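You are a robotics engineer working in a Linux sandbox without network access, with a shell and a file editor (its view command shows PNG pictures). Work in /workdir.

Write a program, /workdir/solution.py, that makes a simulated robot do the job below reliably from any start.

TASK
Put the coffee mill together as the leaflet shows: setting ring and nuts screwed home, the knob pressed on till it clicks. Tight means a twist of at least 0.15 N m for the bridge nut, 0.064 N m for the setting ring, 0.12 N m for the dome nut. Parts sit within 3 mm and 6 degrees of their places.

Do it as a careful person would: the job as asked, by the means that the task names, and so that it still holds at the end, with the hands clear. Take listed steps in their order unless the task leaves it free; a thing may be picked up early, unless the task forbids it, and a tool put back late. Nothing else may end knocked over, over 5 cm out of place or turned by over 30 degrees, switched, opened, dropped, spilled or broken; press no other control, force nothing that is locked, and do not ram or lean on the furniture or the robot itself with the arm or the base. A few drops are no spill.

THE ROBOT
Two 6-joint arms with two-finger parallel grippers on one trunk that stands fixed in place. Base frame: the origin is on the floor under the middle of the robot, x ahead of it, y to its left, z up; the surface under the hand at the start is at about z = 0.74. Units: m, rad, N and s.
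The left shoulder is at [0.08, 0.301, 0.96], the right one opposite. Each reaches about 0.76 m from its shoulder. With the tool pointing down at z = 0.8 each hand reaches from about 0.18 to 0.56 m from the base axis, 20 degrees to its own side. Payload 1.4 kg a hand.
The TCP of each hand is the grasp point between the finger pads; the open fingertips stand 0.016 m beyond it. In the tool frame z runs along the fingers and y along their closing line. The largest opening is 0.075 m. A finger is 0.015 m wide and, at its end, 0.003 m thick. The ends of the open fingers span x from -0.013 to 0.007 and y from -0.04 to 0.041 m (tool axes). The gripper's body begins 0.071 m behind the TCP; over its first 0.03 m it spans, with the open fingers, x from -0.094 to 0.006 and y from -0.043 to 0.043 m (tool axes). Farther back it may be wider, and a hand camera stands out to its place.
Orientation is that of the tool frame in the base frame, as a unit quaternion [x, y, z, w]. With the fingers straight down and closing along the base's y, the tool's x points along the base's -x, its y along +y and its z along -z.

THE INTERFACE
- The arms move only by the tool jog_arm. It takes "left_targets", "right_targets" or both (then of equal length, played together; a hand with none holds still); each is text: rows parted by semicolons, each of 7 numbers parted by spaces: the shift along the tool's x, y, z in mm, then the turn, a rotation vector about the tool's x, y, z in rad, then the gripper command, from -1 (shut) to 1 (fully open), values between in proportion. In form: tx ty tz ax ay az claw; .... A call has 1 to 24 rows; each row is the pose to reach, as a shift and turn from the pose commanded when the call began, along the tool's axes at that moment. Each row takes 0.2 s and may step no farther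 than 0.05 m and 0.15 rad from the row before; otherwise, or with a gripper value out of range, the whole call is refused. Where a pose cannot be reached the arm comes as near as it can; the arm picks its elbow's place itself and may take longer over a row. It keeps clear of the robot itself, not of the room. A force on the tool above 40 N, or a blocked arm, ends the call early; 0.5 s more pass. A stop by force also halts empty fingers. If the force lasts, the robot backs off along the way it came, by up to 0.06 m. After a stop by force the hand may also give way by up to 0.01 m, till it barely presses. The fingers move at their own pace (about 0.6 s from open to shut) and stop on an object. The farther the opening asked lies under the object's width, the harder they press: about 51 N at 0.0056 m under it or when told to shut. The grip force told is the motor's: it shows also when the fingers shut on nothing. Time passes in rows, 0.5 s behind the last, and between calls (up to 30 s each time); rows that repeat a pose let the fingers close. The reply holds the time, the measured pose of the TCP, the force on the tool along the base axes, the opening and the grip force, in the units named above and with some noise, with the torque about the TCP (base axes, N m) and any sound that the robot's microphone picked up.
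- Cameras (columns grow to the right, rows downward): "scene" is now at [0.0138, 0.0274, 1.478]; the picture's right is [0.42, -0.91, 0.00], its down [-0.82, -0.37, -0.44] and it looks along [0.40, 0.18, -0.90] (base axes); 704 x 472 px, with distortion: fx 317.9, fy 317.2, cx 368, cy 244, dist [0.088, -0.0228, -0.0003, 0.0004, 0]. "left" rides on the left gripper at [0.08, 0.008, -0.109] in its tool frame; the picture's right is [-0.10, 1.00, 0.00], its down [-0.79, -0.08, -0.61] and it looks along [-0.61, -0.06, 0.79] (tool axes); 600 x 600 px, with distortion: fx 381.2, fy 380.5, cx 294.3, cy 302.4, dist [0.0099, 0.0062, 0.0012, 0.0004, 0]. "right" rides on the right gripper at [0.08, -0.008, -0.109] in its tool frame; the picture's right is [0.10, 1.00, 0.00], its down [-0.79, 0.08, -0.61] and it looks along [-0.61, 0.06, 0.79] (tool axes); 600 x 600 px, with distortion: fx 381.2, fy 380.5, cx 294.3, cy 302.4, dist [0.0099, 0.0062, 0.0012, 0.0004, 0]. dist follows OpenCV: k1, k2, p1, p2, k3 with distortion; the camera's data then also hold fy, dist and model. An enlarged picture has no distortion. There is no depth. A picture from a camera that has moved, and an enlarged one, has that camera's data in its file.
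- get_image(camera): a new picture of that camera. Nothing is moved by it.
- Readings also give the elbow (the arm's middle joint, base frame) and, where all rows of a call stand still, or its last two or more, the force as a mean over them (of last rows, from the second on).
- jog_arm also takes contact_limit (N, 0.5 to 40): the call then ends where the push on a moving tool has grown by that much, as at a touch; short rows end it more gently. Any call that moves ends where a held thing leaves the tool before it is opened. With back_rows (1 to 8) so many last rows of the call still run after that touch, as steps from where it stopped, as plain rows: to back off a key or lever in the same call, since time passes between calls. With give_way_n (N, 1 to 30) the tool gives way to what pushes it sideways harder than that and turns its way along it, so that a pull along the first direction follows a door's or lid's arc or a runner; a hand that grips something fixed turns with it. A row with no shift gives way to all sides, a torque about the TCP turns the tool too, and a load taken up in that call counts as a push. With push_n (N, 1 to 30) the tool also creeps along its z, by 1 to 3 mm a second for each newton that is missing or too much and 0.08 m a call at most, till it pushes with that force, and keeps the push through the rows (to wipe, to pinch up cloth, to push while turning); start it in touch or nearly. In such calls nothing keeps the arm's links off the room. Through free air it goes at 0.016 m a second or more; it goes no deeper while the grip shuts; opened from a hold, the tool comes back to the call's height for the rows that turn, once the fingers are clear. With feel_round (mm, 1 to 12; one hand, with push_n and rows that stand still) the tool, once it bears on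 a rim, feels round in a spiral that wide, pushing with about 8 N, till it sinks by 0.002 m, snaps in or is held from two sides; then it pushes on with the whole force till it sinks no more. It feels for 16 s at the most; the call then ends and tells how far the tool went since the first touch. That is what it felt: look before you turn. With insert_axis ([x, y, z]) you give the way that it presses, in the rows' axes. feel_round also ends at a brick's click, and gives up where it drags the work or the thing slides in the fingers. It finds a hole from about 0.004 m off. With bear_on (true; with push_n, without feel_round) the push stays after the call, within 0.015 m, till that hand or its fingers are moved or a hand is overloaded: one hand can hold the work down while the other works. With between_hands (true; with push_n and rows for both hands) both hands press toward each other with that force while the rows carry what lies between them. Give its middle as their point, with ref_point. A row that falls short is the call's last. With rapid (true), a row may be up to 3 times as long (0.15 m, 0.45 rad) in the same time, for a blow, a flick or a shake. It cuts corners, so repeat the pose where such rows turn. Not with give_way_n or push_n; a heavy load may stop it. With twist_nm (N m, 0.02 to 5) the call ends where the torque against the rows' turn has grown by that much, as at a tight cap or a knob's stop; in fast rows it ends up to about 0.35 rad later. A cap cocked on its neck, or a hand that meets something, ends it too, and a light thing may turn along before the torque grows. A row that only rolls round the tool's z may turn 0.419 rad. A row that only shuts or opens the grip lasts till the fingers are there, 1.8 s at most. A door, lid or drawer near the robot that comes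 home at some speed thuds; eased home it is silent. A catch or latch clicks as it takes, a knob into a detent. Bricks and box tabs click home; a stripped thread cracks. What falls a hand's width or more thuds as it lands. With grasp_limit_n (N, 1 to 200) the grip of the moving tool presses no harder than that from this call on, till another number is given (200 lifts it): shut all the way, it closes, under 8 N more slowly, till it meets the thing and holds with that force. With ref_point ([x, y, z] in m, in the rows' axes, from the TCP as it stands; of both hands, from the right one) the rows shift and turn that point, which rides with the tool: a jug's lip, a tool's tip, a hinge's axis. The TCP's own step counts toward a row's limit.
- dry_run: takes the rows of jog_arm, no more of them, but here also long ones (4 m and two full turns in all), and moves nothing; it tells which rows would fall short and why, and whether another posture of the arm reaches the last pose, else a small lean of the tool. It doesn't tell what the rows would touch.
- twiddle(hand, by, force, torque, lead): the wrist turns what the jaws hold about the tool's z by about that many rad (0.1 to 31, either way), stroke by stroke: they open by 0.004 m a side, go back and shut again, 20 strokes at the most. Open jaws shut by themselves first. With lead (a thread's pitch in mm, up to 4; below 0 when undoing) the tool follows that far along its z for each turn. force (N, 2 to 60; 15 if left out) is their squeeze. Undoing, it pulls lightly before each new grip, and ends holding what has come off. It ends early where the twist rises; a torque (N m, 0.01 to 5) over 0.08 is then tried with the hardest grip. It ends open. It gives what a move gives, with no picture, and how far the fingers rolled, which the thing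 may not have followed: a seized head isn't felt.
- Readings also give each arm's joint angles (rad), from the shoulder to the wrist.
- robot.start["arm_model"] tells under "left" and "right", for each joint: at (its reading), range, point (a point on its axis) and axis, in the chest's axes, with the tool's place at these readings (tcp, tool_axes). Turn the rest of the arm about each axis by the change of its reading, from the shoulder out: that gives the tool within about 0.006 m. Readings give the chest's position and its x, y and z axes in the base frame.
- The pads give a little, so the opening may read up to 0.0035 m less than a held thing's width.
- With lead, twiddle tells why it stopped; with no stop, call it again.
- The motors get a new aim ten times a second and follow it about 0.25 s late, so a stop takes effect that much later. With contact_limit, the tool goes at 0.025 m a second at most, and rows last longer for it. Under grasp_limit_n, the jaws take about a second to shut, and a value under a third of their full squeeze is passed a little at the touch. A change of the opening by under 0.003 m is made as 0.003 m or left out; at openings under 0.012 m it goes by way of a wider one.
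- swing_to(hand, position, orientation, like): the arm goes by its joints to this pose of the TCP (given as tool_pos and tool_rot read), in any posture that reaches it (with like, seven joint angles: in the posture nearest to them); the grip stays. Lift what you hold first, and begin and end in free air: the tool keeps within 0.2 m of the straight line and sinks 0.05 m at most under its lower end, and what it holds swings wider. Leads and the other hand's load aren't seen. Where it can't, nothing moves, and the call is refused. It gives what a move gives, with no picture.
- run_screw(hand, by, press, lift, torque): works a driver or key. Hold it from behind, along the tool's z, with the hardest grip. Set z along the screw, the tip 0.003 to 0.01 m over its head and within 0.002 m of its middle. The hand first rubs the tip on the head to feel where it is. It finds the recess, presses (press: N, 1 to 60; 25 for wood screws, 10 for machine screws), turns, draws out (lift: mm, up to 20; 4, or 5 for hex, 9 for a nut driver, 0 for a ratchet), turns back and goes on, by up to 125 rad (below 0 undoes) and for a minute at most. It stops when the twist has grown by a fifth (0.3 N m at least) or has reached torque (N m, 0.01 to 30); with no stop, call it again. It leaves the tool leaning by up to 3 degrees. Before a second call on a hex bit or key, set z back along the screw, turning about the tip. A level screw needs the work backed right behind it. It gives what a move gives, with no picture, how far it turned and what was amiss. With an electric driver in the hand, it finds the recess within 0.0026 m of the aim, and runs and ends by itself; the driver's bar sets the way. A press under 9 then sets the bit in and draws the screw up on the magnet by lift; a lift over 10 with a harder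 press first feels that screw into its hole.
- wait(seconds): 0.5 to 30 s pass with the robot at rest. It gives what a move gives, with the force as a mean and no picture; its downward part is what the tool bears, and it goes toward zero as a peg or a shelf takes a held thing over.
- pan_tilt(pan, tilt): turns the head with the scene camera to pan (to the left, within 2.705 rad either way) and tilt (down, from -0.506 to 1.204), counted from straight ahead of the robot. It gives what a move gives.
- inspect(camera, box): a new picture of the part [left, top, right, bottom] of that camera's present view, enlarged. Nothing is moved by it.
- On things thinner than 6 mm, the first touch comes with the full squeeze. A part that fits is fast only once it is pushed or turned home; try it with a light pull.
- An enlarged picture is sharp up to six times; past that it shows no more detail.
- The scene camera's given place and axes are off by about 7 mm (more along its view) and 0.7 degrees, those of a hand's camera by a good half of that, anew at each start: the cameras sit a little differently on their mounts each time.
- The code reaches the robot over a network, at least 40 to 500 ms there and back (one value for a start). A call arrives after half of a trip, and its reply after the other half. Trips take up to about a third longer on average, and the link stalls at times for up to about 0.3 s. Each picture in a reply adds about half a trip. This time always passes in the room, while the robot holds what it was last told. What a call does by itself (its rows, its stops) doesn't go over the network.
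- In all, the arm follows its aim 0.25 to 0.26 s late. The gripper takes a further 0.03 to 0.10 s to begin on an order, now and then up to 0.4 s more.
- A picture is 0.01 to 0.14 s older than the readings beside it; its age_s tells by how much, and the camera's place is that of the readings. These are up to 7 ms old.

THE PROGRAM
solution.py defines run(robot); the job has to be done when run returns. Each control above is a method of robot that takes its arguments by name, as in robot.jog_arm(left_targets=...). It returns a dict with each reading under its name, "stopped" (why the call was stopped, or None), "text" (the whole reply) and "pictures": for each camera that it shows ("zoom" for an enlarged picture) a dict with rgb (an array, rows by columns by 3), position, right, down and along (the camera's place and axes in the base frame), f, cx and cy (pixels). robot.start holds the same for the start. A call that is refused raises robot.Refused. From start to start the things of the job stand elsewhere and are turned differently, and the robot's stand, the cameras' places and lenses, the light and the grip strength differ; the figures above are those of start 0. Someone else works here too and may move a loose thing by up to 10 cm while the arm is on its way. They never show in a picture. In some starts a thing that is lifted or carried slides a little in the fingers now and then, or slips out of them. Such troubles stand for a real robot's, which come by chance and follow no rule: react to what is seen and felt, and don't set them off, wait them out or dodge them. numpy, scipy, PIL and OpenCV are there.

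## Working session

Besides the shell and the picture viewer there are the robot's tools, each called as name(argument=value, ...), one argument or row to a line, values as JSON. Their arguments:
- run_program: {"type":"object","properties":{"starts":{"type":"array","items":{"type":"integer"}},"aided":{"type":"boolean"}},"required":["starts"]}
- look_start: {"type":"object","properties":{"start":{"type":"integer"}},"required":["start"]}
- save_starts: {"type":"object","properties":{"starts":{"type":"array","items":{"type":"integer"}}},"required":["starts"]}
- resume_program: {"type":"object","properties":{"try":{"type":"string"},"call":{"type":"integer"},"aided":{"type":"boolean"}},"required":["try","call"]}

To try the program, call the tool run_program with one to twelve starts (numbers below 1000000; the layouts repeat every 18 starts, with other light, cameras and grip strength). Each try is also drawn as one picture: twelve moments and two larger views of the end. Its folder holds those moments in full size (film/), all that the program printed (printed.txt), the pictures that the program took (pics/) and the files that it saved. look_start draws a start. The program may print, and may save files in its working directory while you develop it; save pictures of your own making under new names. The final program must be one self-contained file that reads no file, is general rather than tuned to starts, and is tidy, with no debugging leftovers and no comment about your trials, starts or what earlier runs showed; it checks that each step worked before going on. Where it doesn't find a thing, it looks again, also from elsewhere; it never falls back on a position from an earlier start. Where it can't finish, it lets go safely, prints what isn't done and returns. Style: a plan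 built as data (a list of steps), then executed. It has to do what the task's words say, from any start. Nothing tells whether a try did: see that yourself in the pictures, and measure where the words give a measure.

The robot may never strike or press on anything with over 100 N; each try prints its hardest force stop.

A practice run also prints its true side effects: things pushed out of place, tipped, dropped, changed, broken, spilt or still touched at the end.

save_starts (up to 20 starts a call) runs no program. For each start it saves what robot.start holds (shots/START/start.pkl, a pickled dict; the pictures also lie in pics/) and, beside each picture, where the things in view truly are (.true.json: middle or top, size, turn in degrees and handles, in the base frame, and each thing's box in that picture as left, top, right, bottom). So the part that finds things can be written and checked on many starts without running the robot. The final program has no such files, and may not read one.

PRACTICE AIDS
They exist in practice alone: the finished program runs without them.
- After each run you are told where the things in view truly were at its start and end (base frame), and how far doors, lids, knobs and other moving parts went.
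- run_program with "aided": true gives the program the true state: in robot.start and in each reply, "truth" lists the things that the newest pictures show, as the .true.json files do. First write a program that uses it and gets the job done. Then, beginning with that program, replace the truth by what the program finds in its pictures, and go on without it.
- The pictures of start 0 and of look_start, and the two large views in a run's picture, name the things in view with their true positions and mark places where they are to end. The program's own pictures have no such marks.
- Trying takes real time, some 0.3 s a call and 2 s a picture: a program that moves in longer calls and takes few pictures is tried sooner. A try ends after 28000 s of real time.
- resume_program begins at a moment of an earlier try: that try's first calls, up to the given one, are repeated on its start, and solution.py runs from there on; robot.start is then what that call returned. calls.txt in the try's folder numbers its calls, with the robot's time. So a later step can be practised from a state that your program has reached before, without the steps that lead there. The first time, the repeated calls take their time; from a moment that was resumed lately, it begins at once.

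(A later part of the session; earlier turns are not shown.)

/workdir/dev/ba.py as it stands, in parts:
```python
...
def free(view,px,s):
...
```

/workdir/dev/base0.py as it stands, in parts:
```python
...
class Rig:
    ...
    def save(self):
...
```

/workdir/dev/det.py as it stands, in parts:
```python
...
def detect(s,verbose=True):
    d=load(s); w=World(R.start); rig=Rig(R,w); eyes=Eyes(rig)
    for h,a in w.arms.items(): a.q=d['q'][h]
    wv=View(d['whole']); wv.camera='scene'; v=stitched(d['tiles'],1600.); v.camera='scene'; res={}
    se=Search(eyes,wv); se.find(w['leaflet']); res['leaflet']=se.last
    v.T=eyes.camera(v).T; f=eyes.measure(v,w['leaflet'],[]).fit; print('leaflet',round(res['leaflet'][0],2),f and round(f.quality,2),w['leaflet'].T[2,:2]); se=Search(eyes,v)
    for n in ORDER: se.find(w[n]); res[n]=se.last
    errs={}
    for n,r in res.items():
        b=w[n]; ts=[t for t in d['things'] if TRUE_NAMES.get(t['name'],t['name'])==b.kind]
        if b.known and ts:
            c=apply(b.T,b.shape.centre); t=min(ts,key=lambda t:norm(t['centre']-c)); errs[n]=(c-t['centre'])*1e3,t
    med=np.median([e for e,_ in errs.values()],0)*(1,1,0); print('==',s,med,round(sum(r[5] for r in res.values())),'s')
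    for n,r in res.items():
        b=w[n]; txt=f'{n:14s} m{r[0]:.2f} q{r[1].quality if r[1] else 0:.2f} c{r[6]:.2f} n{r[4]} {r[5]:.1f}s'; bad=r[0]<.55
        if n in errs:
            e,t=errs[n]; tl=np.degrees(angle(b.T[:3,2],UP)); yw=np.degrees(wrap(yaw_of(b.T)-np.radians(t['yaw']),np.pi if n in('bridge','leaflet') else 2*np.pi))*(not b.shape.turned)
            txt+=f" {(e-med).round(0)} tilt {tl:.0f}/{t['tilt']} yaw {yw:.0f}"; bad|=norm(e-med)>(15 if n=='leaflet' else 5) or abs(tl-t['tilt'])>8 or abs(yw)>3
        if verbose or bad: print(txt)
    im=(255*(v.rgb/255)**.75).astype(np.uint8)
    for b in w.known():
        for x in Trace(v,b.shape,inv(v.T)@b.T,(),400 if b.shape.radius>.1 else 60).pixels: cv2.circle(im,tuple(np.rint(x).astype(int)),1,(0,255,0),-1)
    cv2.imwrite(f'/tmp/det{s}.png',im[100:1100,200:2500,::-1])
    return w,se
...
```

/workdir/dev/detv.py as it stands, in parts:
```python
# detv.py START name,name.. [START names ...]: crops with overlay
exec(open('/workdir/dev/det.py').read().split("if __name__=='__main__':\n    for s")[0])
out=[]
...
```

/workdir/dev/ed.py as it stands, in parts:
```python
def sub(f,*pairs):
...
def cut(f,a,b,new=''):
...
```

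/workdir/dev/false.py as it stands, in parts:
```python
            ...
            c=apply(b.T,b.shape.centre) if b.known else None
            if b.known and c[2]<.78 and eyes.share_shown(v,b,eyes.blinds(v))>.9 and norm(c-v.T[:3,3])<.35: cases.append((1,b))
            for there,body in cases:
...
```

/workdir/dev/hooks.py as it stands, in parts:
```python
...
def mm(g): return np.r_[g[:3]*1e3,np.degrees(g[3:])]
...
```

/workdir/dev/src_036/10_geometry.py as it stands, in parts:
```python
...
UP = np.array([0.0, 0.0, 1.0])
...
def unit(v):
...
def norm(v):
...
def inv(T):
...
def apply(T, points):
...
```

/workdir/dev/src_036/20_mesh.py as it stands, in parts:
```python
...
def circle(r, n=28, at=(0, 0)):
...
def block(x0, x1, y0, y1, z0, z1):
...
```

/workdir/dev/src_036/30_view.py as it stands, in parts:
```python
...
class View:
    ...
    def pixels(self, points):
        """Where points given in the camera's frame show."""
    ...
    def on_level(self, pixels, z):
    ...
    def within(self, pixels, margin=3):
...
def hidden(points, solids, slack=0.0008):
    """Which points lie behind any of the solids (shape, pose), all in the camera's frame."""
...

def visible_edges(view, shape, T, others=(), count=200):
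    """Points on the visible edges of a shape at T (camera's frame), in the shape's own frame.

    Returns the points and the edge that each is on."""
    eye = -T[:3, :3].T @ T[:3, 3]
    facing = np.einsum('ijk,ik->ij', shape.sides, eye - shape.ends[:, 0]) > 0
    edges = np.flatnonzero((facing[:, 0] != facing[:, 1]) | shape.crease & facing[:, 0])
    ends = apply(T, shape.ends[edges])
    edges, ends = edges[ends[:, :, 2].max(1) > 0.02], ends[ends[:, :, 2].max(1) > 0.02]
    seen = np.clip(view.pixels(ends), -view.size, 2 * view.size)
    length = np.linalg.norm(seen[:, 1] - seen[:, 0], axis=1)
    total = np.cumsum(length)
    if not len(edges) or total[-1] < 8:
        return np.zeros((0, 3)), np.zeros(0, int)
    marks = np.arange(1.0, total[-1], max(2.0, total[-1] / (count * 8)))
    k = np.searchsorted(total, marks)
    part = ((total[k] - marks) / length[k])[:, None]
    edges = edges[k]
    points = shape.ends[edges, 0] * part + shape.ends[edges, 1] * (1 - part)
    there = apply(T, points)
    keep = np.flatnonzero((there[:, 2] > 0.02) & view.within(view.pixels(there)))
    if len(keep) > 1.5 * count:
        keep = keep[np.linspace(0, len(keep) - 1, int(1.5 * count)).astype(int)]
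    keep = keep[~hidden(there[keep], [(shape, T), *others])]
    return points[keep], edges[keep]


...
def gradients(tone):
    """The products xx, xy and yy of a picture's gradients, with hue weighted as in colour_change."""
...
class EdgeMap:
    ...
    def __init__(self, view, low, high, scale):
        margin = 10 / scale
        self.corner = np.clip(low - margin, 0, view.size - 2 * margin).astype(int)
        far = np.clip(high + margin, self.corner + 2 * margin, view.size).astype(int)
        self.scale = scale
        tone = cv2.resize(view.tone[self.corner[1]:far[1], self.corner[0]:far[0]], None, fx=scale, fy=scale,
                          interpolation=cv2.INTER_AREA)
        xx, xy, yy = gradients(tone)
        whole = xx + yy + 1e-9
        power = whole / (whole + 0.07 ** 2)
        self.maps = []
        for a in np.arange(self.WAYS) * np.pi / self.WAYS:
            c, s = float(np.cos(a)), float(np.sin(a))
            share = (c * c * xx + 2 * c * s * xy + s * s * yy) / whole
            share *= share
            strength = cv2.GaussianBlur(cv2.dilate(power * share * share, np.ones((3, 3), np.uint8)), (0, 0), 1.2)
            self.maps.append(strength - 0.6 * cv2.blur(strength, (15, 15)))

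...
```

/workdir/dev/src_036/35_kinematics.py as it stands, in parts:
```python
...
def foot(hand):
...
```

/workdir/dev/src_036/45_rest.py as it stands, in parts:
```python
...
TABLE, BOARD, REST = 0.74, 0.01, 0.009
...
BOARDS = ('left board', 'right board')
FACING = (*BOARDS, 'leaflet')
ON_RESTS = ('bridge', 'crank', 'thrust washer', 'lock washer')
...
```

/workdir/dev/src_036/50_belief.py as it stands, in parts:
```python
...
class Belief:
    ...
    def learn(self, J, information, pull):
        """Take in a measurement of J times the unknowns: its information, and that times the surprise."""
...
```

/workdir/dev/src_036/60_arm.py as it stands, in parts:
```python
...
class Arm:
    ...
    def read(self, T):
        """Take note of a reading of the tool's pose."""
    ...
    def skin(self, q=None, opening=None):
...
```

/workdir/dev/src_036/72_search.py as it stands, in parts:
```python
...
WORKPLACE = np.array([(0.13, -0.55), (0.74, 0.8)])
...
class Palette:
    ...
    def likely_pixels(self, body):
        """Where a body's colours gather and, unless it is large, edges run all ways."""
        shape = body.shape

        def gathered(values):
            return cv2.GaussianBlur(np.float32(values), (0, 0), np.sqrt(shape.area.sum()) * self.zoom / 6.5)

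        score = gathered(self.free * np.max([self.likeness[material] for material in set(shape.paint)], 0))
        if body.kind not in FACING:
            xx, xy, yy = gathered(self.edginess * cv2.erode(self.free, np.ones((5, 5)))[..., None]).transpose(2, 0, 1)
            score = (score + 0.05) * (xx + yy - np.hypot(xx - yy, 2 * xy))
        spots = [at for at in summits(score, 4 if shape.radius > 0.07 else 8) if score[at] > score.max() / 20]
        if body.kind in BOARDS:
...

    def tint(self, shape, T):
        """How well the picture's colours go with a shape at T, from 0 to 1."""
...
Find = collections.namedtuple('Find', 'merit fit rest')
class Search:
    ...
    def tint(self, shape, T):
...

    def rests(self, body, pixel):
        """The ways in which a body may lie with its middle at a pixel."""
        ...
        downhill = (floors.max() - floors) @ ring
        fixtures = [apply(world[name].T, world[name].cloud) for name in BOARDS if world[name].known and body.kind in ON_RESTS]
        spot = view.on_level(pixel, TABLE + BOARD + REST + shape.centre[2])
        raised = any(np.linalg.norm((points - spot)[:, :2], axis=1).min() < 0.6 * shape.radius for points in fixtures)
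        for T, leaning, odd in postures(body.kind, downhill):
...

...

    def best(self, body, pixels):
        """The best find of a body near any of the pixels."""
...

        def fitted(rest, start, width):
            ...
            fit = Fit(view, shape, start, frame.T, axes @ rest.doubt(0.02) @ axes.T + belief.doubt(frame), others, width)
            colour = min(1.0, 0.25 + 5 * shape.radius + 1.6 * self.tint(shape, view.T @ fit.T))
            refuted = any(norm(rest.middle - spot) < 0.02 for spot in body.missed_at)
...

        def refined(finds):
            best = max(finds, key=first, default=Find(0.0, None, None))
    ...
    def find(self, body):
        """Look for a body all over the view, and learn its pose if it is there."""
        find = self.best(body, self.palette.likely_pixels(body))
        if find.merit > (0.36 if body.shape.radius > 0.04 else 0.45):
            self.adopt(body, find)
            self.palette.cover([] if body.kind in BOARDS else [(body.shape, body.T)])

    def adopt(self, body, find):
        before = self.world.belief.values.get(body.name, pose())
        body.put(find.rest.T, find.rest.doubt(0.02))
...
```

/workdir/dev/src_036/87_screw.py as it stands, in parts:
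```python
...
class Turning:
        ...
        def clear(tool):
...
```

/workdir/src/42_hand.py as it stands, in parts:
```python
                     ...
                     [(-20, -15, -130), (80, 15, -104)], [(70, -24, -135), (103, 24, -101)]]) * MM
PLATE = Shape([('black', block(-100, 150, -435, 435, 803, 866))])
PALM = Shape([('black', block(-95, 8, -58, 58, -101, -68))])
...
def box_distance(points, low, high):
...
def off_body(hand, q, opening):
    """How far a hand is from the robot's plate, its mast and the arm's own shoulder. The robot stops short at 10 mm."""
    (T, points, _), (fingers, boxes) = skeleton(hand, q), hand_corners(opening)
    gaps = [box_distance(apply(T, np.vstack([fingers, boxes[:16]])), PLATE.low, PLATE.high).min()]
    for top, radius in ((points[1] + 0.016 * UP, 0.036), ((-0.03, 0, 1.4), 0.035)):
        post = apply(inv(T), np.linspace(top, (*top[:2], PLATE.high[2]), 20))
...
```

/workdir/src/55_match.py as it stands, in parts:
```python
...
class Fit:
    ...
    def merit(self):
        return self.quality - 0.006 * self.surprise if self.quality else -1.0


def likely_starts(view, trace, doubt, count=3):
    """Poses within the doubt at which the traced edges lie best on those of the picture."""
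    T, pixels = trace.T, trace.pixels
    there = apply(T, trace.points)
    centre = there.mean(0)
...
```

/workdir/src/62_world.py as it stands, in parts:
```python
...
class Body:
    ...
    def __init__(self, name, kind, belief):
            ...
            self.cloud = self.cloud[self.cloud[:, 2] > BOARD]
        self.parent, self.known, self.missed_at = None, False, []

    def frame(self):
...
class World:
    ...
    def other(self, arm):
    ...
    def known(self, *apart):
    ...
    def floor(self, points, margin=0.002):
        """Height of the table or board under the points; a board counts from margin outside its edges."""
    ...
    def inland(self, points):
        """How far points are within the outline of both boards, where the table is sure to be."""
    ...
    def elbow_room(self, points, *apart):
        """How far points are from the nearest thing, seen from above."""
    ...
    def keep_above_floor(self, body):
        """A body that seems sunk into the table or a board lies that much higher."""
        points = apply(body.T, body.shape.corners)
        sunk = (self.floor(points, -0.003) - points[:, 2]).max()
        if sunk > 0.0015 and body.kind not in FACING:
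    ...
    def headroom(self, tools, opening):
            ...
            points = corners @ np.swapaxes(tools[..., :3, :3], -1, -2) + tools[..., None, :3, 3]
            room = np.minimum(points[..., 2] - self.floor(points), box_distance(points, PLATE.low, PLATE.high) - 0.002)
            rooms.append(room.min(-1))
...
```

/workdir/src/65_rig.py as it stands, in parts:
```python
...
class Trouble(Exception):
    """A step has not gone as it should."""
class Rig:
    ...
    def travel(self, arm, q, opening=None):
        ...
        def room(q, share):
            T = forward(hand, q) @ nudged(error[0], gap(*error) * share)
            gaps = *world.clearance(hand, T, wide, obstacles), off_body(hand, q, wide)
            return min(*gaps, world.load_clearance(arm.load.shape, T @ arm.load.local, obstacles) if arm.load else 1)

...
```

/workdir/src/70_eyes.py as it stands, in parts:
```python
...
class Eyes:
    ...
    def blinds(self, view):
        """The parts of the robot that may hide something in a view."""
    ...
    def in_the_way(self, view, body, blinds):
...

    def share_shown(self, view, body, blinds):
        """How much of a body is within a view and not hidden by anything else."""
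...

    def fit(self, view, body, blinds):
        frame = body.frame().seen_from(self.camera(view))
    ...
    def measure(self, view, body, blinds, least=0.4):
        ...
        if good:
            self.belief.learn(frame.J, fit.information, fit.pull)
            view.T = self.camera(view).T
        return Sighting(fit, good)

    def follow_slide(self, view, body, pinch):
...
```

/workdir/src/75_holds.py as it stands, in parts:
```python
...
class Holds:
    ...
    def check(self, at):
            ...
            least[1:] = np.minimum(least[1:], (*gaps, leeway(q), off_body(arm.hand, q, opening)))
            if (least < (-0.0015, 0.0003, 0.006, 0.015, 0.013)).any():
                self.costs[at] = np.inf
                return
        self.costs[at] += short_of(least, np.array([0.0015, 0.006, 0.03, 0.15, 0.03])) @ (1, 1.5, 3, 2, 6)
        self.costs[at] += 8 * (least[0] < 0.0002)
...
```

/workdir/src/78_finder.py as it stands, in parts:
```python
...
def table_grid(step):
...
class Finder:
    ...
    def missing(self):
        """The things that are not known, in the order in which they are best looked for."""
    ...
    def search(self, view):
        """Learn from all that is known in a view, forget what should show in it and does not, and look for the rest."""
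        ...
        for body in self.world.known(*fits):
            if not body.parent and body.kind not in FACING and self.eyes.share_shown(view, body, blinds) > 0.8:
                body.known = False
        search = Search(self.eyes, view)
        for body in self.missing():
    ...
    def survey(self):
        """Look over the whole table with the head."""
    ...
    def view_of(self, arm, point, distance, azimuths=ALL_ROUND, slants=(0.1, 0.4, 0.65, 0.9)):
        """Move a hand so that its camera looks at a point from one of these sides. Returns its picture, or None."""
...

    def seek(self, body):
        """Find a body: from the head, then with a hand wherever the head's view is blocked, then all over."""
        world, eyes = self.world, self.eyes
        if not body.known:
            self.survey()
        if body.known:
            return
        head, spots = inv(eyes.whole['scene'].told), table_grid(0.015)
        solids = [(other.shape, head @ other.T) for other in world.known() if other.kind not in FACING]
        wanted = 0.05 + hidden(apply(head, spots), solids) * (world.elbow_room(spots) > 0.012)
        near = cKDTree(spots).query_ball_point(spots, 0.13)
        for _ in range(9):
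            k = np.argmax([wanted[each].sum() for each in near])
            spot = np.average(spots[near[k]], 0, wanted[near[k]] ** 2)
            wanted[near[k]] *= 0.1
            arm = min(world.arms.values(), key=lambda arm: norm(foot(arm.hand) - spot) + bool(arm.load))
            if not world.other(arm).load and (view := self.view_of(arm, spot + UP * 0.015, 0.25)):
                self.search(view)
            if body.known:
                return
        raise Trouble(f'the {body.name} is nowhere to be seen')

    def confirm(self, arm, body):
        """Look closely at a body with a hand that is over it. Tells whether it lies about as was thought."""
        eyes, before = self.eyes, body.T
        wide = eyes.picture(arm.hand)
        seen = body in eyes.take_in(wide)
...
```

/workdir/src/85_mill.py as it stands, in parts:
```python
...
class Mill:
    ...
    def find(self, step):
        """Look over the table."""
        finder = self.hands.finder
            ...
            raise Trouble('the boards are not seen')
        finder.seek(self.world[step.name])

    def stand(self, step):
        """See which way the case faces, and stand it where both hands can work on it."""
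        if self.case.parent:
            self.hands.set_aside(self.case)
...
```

```bash
cd /workdir; sed -n '/def on_level/,/def /p' src/30_view.py; cat > /tmp/e1.py <<'EOF'
exec(open('/workdir/dev/ed.py').read())
cut('70_eyes.py','    def share_shown','    def fit(')
sub('30_view.py','def visible_edges(','''def share_shown(view, shape, T, others):
    """How much of a shape at T (camera's frame) is within a view and not hidden by anything else."""
    points = apply(T, shape.skin[0][::4])
    return np.mean(view.within(view.pixels(points)) & ~hidden(points, others, 0.004))


def visible_edges(''')
sub('78_finder.py',"""            if not body.parent and body.kind not in FACING and self.eyes.share_shown(view, body, blinds) > 0.8:
                body.known = False
""","""            if not body.parent and body.kind not in FACING:
                body.known = share_shown(view, body.shape, inv(view.T) @ body.T, self.eyes.in_the_way(view, body, blinds)) < 0.8
""")
sub('55_match.py',"""if self.quality else -1.0
""","""if self.quality else -1.0

    def lopsided(self):
        \"\"\"By how much the edges are seen less well on the worst side of the outline than overall.\"\"\"
        sides = np.maximum(unit(self.trace.pixels - self.trace.pixels.mean(0)) @ circle(1, 12).T, 0) ** 2
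        return self.quality - (self.hits @ sides / (sides.sum(0) + 1e-9)).min()
""")
cut('72_search.py',"            colour = min(1.0, 0.25","        def refined","""            return Find(self.credit(body, fit, rest.odd, others), fit, rest)

""")
sub('72_search.py',"    def best(self, body, pixels):",'''    def credit(self, body, fit, odd, others):
        """What a fit is worth as a find: less if its colours are wrong, if little of it shows, or if nothing can be there."""
        shape, T, shown = body.shape, self.view.T @ fit.T, 1.0
        middle = apply(T, shape.centre)
        if fit.quality and body.kind not in FACING:
            shown = min(share_shown(self.view, shape, fit.T, others) / 0.6, 1.0)
            odd += 0.6 * max(fit.lopsided() - 0.15, 0) + 0.1 * sum(norm(middle - spot) < 0.02 for spot in body.missed_at)
            odd += 0.2 * (body.kind not in (*ON_RESTS, 'bush') and self.off_fixtures(middle) < 0.005)
        return (fit.merit() - odd) * shown * min(1.0, 0.25 + 5 * shape.radius + 1.6 * self.tint(shape, T))

    def best(self, body, pixels):''',
"""        fixtures = [apply(world[name].T, world[name].cloud) for name in BOARDS if world[name].known and body.kind in ON_RESTS]
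""","",
"any(np.linalg.norm((points - spot)[:, :2], axis=1).min() < 0.6 * shape.radius for points in fixtures)","body.kind in ON_RESTS and self.off_fixtures(spot) < 0.6 * shape.radius",
"    def rests(self, body, pixel):",'''    def off_fixtures(self, point):
        """How far a point is from the pegs and rests on the boards, seen from above."""
        boards = [self.world[name] for name in BOARDS if self.world[name].known]
        return min((np.hypot(*(apply(board.T, board.cloud) - point).T[:2]).min() for board in boards), default=1.0)

    def rests(self, body, pixel):''',
"            score = (score + 0.05) * (xx + yy - np.hypot(xx - yy, 2 * xy))","            score = (score + 0.05) * (xx + yy - np.hypot(xx - yy, 2 * xy)) * self.in_range",
"        xx, xy, yy = gradients(","""        ground = view.on_level(np.argwhere(self.free >= 0)[:, ::-1] / self.scale, TABLE).reshape(*self.free.shape, 3)
        self.in_range = (np.abs(ground[..., :2] - WORKPLACE.mean(0)) < np.ptp(WORKPLACE, axis=0) / 2 + 0.03).all(-1)
        self.in_range &= np.linalg.norm(ground - view.T[:3, 3], axis=-1) < view.f / 900
        xx, xy, yy = gradients(""")
sub('dev/false.py',"eyes.share_shown(v,b,eyes.blinds(v))","share_shown(v,b.shape,inv(v.T)@b.T,eyes.in_the_way(v,b,eyes.blinds(v)))")
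EOF
python3 /tmp/e1.py; (OMP_NUM_THREADS=1 timeout 550 python3 dev/false.py 036_start145 036_start147 036_start150 > /tmp/f1.txt 2>&1 &  OMP_NUM_THREADS=1 timeout 550 python3 dev/false.py 036_start156 036_start149 036_start152 > /tmp/f2.txt 2>&1; wait); cat /tmp/f1.txt /tmp/f2.txt | tail; python3 /tmp/fa.py | grep -v "weak\|half"; python3 /tmp/fb.py 0
```

```text
    def on_level(self, pixels, z):
        rays = self.rays(pixels)
        return self.T[:3, 3] + rays * (z - self.T[2, 3]) / np.minimum(rays[..., 2:], -1e-3)

    def within(self, pixels, margin=3):
836 {'036_start150', '036_start156', '036_start147', '036_start149', '036_start145', '036_start152'}
bridge nut 2 pos 7 missed 2 neg 110 false 9
    merit [0.61 0.69 0.75] | false [0.46 0.48 0.62 0.62]
    tint [0.69 0.75 0.8 ] | false [0.33 0.48 0.71 0.75]
dome nut pos 6 missed 0 neg 113 false 5
    merit [0.55 0.56 0.63] | false [0.46 0.47 0.5  0.5 ]
    tint [0.35 0.35 0.45] | false [0.49 0.65 0.93 0.96]
knob pos 6 missed 0 neg 108 false 2
    merit [0.72 0.74 0.77] | false [0.47 0.49 0.52 0.52]
    tint [0.57 0.74 0.92] | false [0.28 0.44 0.6  0.64]
bush pos 5 missed 0 neg 114 false 1
    merit [0.5  0.54 0.67] | false [0.45 0.45 0.45 0.45]
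    tint [0.44 0.54 0.73] | false [0.36 0.36 0.36 0.36]
lock washer pos 10 missed 0 neg 110 false 28
    merit [0.64 0.67 0.71] | false [0.47 0.63 0.75 0.89]
    tint [0.8  0.82 0.89] | false [0.33 0.46 0.87 0.94]
thrust washer pos 2 missed 0 neg 112 false 0
    merit [0.78 0.78 0.8 ] | false None
    tint [0.77 0.77 0.77] | false None
setting ring pos 0 missed 0 neg 114 false 8
    merit None | false [0.47 0.62 0.7  0.81]
    tint None | false [0.32 0.44 0.69 0.78]
53
```

View /tmp/m.png

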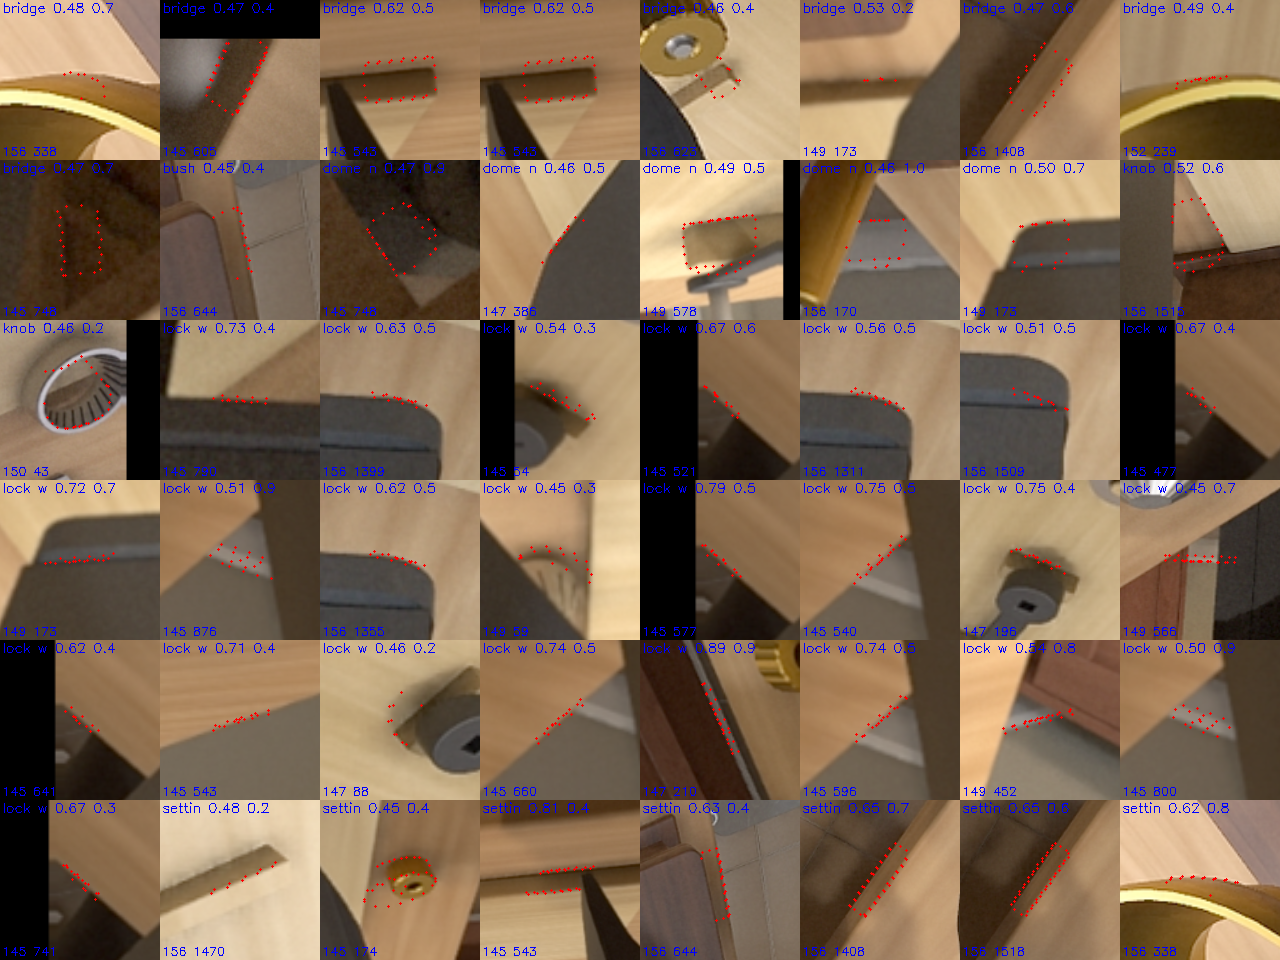

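```bash
cd /workdir; cat > /tmp/e1.py <<'EOF'
exec(open('/workdir/dev/ed.py').read())
sub('55_match.py',"""/ (sides.sum(0) + 1e-9)).min()
""","""/ (sides.sum(0) + 1e-9)).min()

    def crosswise(self):
        \"\"\"The share of the edges seen that run across the most of them: 0 for lines that run side by side, 0.5 for a circle.\"\"\"
        return np.linalg.eigvalsh((self.trace.normals.T * self.hits) @ self.trace.normals)[0] / self.hits.sum()
""")
sub('72_search.py',"others) / 0.6, 1.0)","others) / 0.6, fit.crosswise() / 0.17, 1.0)")
sub('dev/det.py',"c{r[6]:.2f}","c{r[6]:.2f} x{r[1].crosswise():.2f} l{r[1].lopsided():.2f}")
EOF
python3 /tmp/e1.py; (OMP_NUM_THREADS=1 timeout 550 python3 dev/false.py 036_start145 036_start147 036_start150 > /tmp/f1.txt 2>&1 &  OMP_NUM_THREADS=1 timeout 550 python3 dev/false.py 036_start156 036_start149 036_start152 > /tmp/f2.txt 2>&1; wait); cat /tmp/f1.txt /tmp/f2.txt | tail; python3 /tmp/fa.py | grep -v "weak\|half\|tint"; python3 dev/det.py 114 | head -20; python3 dev/det.py 108 109 110 111 112 113 115 | head -50
```

```text
836 {'036_start150', '036_start149', '036_start145', '036_start152', '036_start147', '036_start156'}
bridge nut 2 pos 7 missed 2 neg 110 false 4
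    merit [0.61 0.69 0.75] | false [0.47 0.47 0.47 0.47]
dome nut pos 6 missed 0 neg 113 false 2
    merit [0.55 0.56 0.63] | false [0.47 0.47 0.47 0.48]
knob pos 6 missed 0 neg 108 false 2
    merit [0.72 0.74 0.77] | false [0.47 0.49 0.52 0.52]
bush pos 5 missed 0 neg 114 false 0
    merit [0.5  0.54 0.67] | false None
lock washer pos 10 missed 0 neg 110 false 4
    merit [0.64 0.67 0.71] | false [0.46 0.47 0.5  0.51]
thrust washer pos 2 missed 0 neg 112 false 0
    merit [0.78 0.78 0.8 ] | false None
setting ring pos 0 missed 0 neg 114 false 1
    merit None | false [0.45 0.45 0.45 0.45]
leaflet 0.95 0.97 [-0. -0.]
== 114 [-11.43  11.74  -0.  ] 5 s
leaflet        m0.95 q0.95 c0.78 x0.42 l0.02 n1 0.1s
left board     m0.56 q0.57 c0.71 x0.40 l0.14 n1 0.2s [-4. -1.  1.] tilt 1/0 yaw 1
right board    m0.72 q0.73 c0.84 x0.46 l0.13 n1 0.2s
case           m0.81 q0.82 c0.81 x0.47 l0.04 n4 0.3s [ 2.  0. -1.] tilt 1/0 yaw -179
funnel         m0.72 q0.75 c0.50 x0.36 l0.12 n8 0.1s [-4. -0. -0.] tilt 16/16 yaw 0
drawer         m0.75 q0.76 c0.67 x0.43 l0.11 n4 0.3s [-4.  0. -0.] tilt 1/0 yaw 1
bridge         m0.90 q0.90 c0.87 x0.21 l0.04 n8 0.6s [-2. -1. -0.] tilt 0/0 yaw 1
crank          m0.85 q0.85 c0.84 x0.22 l0.08 n8 0.5s [5. 0. 0.] tilt 0/0 yaw 1
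ring burr      m0.76 q0.81 c0.61 x0.40 l0.09 n8 0.3s [-3.  1. -1.] tilt 1/0 yaw -0
spindle        m0.58 q0.61 c0.63 x0.27 l0.11 n8 0.7s [-6. -1. -0.] tilt 96/97 yaw -0
setting ring   m0.76 q0.76 c0.78 x0.42 l0.06 n8 0.3s [5. 1. 0.] tilt 0/0 yaw 0
knob           m0.74 q0.78 c0.93 x0.45 l0.12 n8 0.3s [2. 2. 1.] tilt 76/76 yaw -0
thrust washer  m0.87 q0.87 c0.90 x0.45 l0.04 n8 0.1s [ 3.  1. -0.] tilt 1/0 yaw 0
bush           m0.78 q0.78 c0.81 x0.44 l0.05 n8 0.2s [3. 1. 0.] tilt 0/0 yaw 0
lock washer    m0.88 q0.88 c0.76 x0.49 l0.09 n8 0.0s [ 4. -0. -0.] tilt 1/0 yaw 0
bridge nut 1   m0.75 q0.75 c0.89 x0.43 l0.07 n8 0.3s [-4. -1.  0.] tilt 0/0 yaw 0
bridge nut 2   m0.70 q0.70 c0.87 x0.46 l0.07 n8 0.2s [-2. -2.  1.] tilt 0/0 yaw 0
dome nut       m0.65 q0.70 c0.58 x0.48 l0.23 n8 0.2s [ 6. -3. -0.] tilt 0/0 yaw 0
leaflet 0.95 0.97 [-0.  0.]
== 108 [-6.34 -7.42 -0.  ] 5 s
dome nut       m0.56 q0.59 c0.79 x0.43 l0.12 n8 0.2s [1. 1. 5.] tilt 25/0 yaw 0
leaflet 0.95 0.98 [-0.01 -0.  ]
== 109 [-6.94  7.36 -0.  ] 6 s
case           m0.75 q0.77 c0.78 x0.45 l0.17 n4 0.4s [ 1.  1. -1.] tilt 1/0 yaw -179
funnel         m0.21 q0.30 c0.21 x0.21 l0.06 n8 0.4s
bridge nut 2   m0.42 q0.53 c0.56 x0.41 l0.33 n8 0.3s
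leaflet 0.95 0.98 [0. 0.]
== 110 [-2.11 -0.69 -0.  ] 5 s
leaflet 0.96 0.98 [ 0. -0.]
== 111 [-6.4  -0.66 -0.  ] 5 s
bridge nut 1   m0.70 q0.70 c0.84 x0.48 l0.09 n8 0.3s [-0.  0.  1.] tilt 0/180 yaw 0
leaflet 0.95 0.97 [-0. -0.]
== 112 [-4.22  0.07 -0.  ] 5 s
leaflet 0.94 0.94 [ 0. -0.]
== 113 [-9.65  2.17 -0.  ] 5 s
case           m0.77 q0.77 c0.83 x0.46 l0.09 n4 0.3s [ 1.  0. -1.] tilt 0/0 yaw -180
funnel         m0.54 q0.57 c0.77 x0.36 l0.11 n8 0.2s [ 0.  1. -0.] tilt 14/13 yaw 0
leaflet 0.95 0.98 [-0.  0.]
== 115 [-1.52 -2.49 -0.  ] 5 s
case           m0.76 q0.76 c0.77 x0.45 l0.08 n4 0.3s [ 1.  0. -1.] tilt 0/0 yaw 180
```

```bash
cd /workdir; grep -h "FOUND\|MISSING" runs/036_start145/log.txt | head -22 | cut -c1-110; python3 -c "
from PIL import Image
im=Image.open('/tmp/det109.png'); print(im.size); im.crop((0,300,1200,1000)).save('/tmp/m.png')"
```

```text
   8   14.3 FOUND leaflet 0.95 [0.7  0.13 0.87] 
  28   14.3 FOUND right board 0.71 [ 0.34 -0.04  0.75] 
  28   14.3 FOUND left board 0.56 [0.35 0.5  0.75] err -5 -1 1 tilt 1/0 yaw 0
  28   14.3 FOUND case 0.75 [0.37 0.24 0.8 ] err -2 1 -1 tilt 0/0 yaw -179
  28   14.3 FOUND drawer 0.7 [0.41 0.62 0.77] err -4 0 -0 tilt 1/0 yaw 0
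  28   14.3 FOUND bridge 0.88 [0.29 0.44 0.76] err -3 0 -0 tilt 0/0 yaw -180
  28   14.3 FOUND crank 0.84 [ 0.35 -0.06  0.77] err -0 0 0 tilt 1/0 yaw 0
  28   14.3 FOUND spindle 0.7 [0.39 0.45 0.8 ] err -4 -0 -0 tilt 0/0
  28   14.3 FOUND funnel 0.86 [0.21 0.62 0.77] err -4 1 -1 tilt 0/0
  28   14.3 FOUND ring burr 0.59 [0.52 0.39 0.75] err -4 0 -1 tilt 16/17
  28   14.3 FOUND knob 0.76 [ 0.28 -0.07  0.76] err -1 -0 -0 tilt 77/76
  28   14.3 FOUND setting ring 0.77 [ 0.54 -0.09  0.74] err -1 2 0 tilt 0/0
  28   14.3 FOUND thrust washer 0.9 [ 0.44 -0.02  0.76] err -1 1 -0 tilt 1/0
  28   14.3 FOUND bush 0.75 [0.53 0.05 0.75] err -2 1 -1 tilt 0/0
  28   14.3 FOUND lock washer 0.89 [0.35 0.06 0.76] err -1 0 -0 tilt 1/0
  28   14.3 FOUND dome nut 0.63 [0.39 0.07 0.76] err -0 1 -0 tilt 0/0
  28   14.3 FOUND bridge nut 1 0.78 [0.44 0.38 0.76] err -3 1 0 tilt 0/0
  28   14.3 MISSING ['bridge nut 2']
 473  758.2 MISSING ['bridge nut 2']
 477  779.2 MISSING ['bridge nut 2']
 483  796.5 MISSING ['bridge nut 2']
 487  808.8 FOUND bridge nut 2 0.57 [ 0.35 -0.09  0.76] err 48 -330 -102 tilt 87/0
(2300, 1000)
```

View /tmp/m.png

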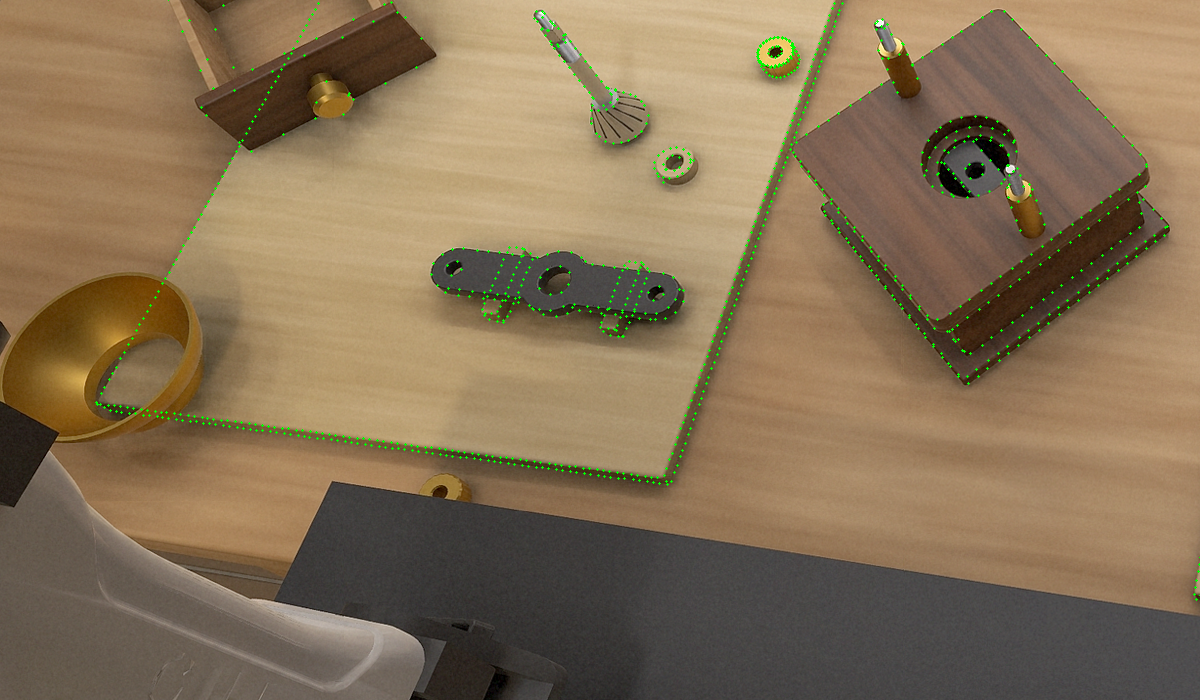

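```bash
cd /workdir; cat > /tmp/e1.py <<'EOF'
exec(open('/workdir/dev/ed.py').read())
sub('42_hand.py',"block(-100, 150, -435","block(-100, 158, -435",
'''"""How far a hand is from the robot's plate, its mast and the arm's own shoulder. The robot stops short at 10 mm."""''',
'''"""How much nearer the robot lets a hand come to its plate, its mast and the arm's own shoulder."""''',
"PLATE.high).min()]","PLATE.high).min() - 0.002]","0.036), ((-0.03, 0, 1.4), 0.035))","0.046), ((-0.03, 0, 1.4), 0.045))")
sub('75_holds.py',"0.015, 0.013))","0.015, 0.003))","0.15, 0.03])) @ (1, 1.5, 3, 2, 6)","0.15, 0.02])) @ (1, 1.5, 3, 2, 3)")
sub('65_rig.py',"off_body(hand, q, wide)\n","off_body(hand, q, wide) + 0.01\n")
sub('62_world.py',"box_distance(points, PLATE.low, PLATE.high) - 0.002)","box_distance(points, PLATE.low, PLATE.high))",
"self.parent, self.known, self.missed_at = None, False, []","self.parent, self.known = None, False\n        self.hints, self.missed_at = [], []")
sub('72_search.py','''        """Look for a body all over the view, and learn its pose if it is there."""
''','''        """Look for a body all over the view. Learn its pose if it is there, and keep a doubtful find as a hint."""
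''',"(0.36 if body.shape.radius > 0.04 else 0.45):","(0.36 if body.shape.radius > 0.04 else 0.45) + 0.05 * (self.view.camera != 'scene'):",
"""else [(body.shape, body.T)])
""","""else [(body.shape, body.T)])
        elif find.merit > 0.25:
            body.hints.append((find.merit, find.rest.middle))
""")
cut('78_finder.py','    def seek(','    def confirm(','''    def seek(self, body):
        """Find a body: from the head, then with a hand where there is a hint of it or the head cannot see, then all over."""
        world, eyes = self.world, self.eyes
        body.hints.clear()
        if not body.known:
            self.survey()
        if body.known:
            return
        head, spots = inv(eyes.whole['scene'].told), table_grid(0.015)
        solids = [(PLATE, head)] + [(other.shape, head @ other.T) for other in world.known() if other.kind not in FACING]
        likely = (0.05 + hidden(apply(head, spots), solids) * (world.elbow_room(spots) > 0.012)) * (world.inland(spots) > -0.05)
        near, unseen = cKDTree(spots).query_ball_point(spots, 0.12), np.ones(len(spots))
        for _ in range(12):
            wanted = unseen * (likely + sum(200 * (merit - 0.25) ** 2 * (np.hypot(*(spots - at).T[:2]) < 0.025)
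                                            for merit, at in body.hints))
            k = np.argmax([wanted[each].sum() for each in near])
            spot = np.average(spots[near[k]], 0, wanted[near[k]] ** 2)
            unseen *= np.interp(np.linalg.norm(spots - spot, axis=1), (0.05, 0.12, 0.16), (0.01, 0.15, 1))
            arm = min(world.arms.values(), key=lambda arm: norm(foot(arm.hand) - spot) + bool(arm.load))
            if not world.other(arm).load and (view := self.view_of(arm, spot + UP * 0.015, 0.25)):
                self.search(view)
            if body.known:
                return
        raise Trouble(f'the {body.name} is nowhere to be seen')

''')
EOF
python3 /tmp/e1.py; python3 dev/det.py 109 | grep nut; python3 dev/lint.py; cat dev/mk.sh; timeout 560 dev/mk.sh 0 1 2 5 13 3 2>&1 | tail -40
```

```text
bridge nut 1   m0.78 q0.78 c0.69 x0.44 l0.03 n8 0.2s [-1. -0.  0.] tilt 0/0 yaw -0
bridge nut 2   m0.41 q0.56 c0.77 x0.28 l0.25 n8 0.4s
dome nut       m0.69 q0.71 c0.60 x0.48 l0.18 n8 0.2s [ 1.  0. -0.] tilt 0/0 yaw 0
shadow turned in stood
shadow turned in __init__
shadow about in unsettle
attrs never read set()
long lines [] lines 2884
#!/bin/bash
# mk.sh layouts... : mock them on two cores
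cd /workdir; printf '%s\n' "$@" | xargs -P2 -I{} sh -c 'python3 dev/mock.py cks/L{}.pkl 2>&1 | tail -3' | sed -u 's/no way to bring the [a-z 12]* to its place/NOWAY/g; s/ | drawer | ring/ | burr/; s/ | dome | drawer//'
L1 | case L10 >10e2.0 @0.34,0.20,120 c2.7 | drawer L1 >0e1.8 | burr L22 >20e1.6 | spindl L0 >0e1.8 | funnel L31 >31e1.9 | bridge L1 >0e1.8 | bush L20 >20e2.0 | nut1 L0 >0e2.1 stroke4.2 | nut2 L0 >0e1.8 stroke4.1 | thrust L9 >10e1.7 | settin R10 >10e1.5 L0 >0e1.9 stroke2.9 | lock L2 >0e1.9 | crank L1 >0e1.8 | dome L0 >0e1.8 stroke4.1 | knob R22 >50e2.4 L10 >0e1.5 88s
L0 | case L0 >0e1.7 @0.34,0.17,105 c-0.1 | drawer L10 >10e1.9 | burr L15 >20e1.5 | spindl L0 >0e1.8 | funnel L30 >31e1.8 | bridge L0 >0e1.9 | bush L20 >20e2.0 | nut1 L10 >10e1.8 stroke4.1 | nut2 L2 >0e1.6 stroke4.0 | thrust L20 >20e1.7 | settin L20 >20e1.8 stroke3.2 | lock L1 >0e1.9 | crank L10 >10e1.9 | dome L11 >20e1.7 stroke4.1 | knob R37 >40e2.4 L0 >0e1.4 99s
L2 | case L0 >0e1.6 @0.34,0.16,90 c0.6 | drawer L31 >30e2.5 L0 >0e1.8 | burr L25 >40e1.5 L0 >0e2.0 | spindl L10 >10e1.6 | funnel L20 >31e2.6 | bridge L0 >0e1.9 | bush L20 >20e2.0 | nut1 L10 >31e1.4 L9 >10e1.7 stroke4.1 | nut2 L8 >30e2.2 stroke4.1 | thrust R30 >30e1.1 | settin R0 >0e1.6 L0 >0e1.8 stroke3.2 | lock L9 >10e1.7 | crank L20 >20e2.1 | dome L8 >10e1.8 stroke4.1 | knob R29 >40e2.3 L10 >0e1.5 127s
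L5 | case L0 >0e1.7 @0.34,0.10,90 c1.8 | drawer L0 >0e1.6 | burr L1 >0e1.9 | spindl L0 >0e1.7 | funnel L17 >31e1.8 | bridge L1 >0e1.6 | bush R40 >40e1.9 R40 >41e2.5 L19 >0e1.5 | nut1 L0 >0e1.7 stroke4.1 | nut2 L12 >10e1.5 stroke4.0 | thrust R19 >20e1.2 | settin R20 >20e1.1 stroke3.0 | lock L21 >20e1.8 | crank R20 >20e1.0 | dome R22 >20e1.1 stroke4.0 | knob R46 >30e1.4 119s
L3 | case L0 >0e1.5 @0.34,0.08,120 c0.4 | drawer L10 >10e1.8 | burr L0 >0e1.7 | spindl L0 >0e1.6 | funnel L31 >31e1.7 | bridge L0 >0e1.5 | bush R20 >20e1.4 | nut1 L20 >20e1.6 stroke4.1 | nut2 L33 >41e2.1 R1 >20e1.4 stroke4.1 | thrust R19 >20e1.3 | settin R20 >20e1.3 stroke2.1 | lock L1 >0e1.6 | crank R20 >20e1.1 | dome L20 >20e1.4 stroke4.1 | knob R10 >10e1.4 98s
L13 | case L10 >10e1.3 @0.39,0.13,0 c6.4 | drawer L42 >40e2.2 R10 >10e1.2 | burr L39 >40e1.8 L0 >0e1.5 | spindl **unknown** | funnel L31 >31e2.5 | bridge L10 >10e1.6 | bush R41 >40e2.2 L0 >0e1.6 | nut1 L0 >0e1.4 stroke4.0 | nut2 L18 >30e1.7 stroke4.1 | thrust R31 >30e0.7 | settin R30 >30e2.0 L0 >0e1.5 stroke3.1 | lock R0 >0e1.5 L0 >0e1.5 | crank R1 >0e1.5 L10 >10e1.6 | dome R28 >41e2.0 R9 >10e1.6 L0 >0e1.4 stroke4.1 | knob L47 >30e1.5 120s
```

```bash
cd /workdir; cat > /tmp/e1.py <<'EOF'
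exec(open('/workdir/dev/ed.py').read())
sub('62_world.py',"self.floor(points, -0.003)","self.floor(points, -0.005)")
sub('70_eyes.py',"""            self.belief.learn(frame.J, fit.information, fit.pull)
            view.T""","""            self.belief.learn(frame.J, fit.information, fit.pull)
            if not body.parent:
                self.world.keep_above_floor(body)
            view.T""")
sub('78_finder.py',"""        body.hints.clear()
""","""        body.hints = [(0.4, body.T[:3, 3])] if body.name in world.belief.values else []
""")
sub('85_mill.py',"""        finder.seek(self.world[step.name])
""","""        finder.seek(self.world[step.name])
        for body in finder.missing():
            with contextlib.suppress(Trouble):
                finder.seek(body)
""",'"""Look over the table."""','"""Look over the table. A part that cannot be seen yet may come to light later."""')
EOF
python3 /tmp/e1.py; cat dev/main.py dev/cfg.py; python3 dev/build.py dev/hooks.py dev/main.py; cp -r src dev/src_037
```

```text
CFG={}; exec(open('/workdir/dev/cfg.py').read(),CFG)
@guarded
def run(robot):
    k=0
    if robot.start['t']>1: w,rig,eyes,k=restore(robot,CFG['ck'])
    else: w=Dev.world=World(robot.start); rig=Rig(robot,w); eyes=Eyes(rig)
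    mill=Mill(Hands(rig,eyes))
    try:
        for k in range(k,min(len(PLAN),CFG.get('stop',99))):
            log('STEP',k,PLAN[k].action,PLAN[k].name); carry_out(mill,PLAN[k]); checkpoint(w,eyes,k+1)
        say('ALL DONE; troubles',getattr(Dev,'troubles',0))
    except Trouble as e: say('FAILED',k,PLAN[k].name,e)
    if 'stop' not in CFG: withdraw(mill.hands)
tmax=3400
```

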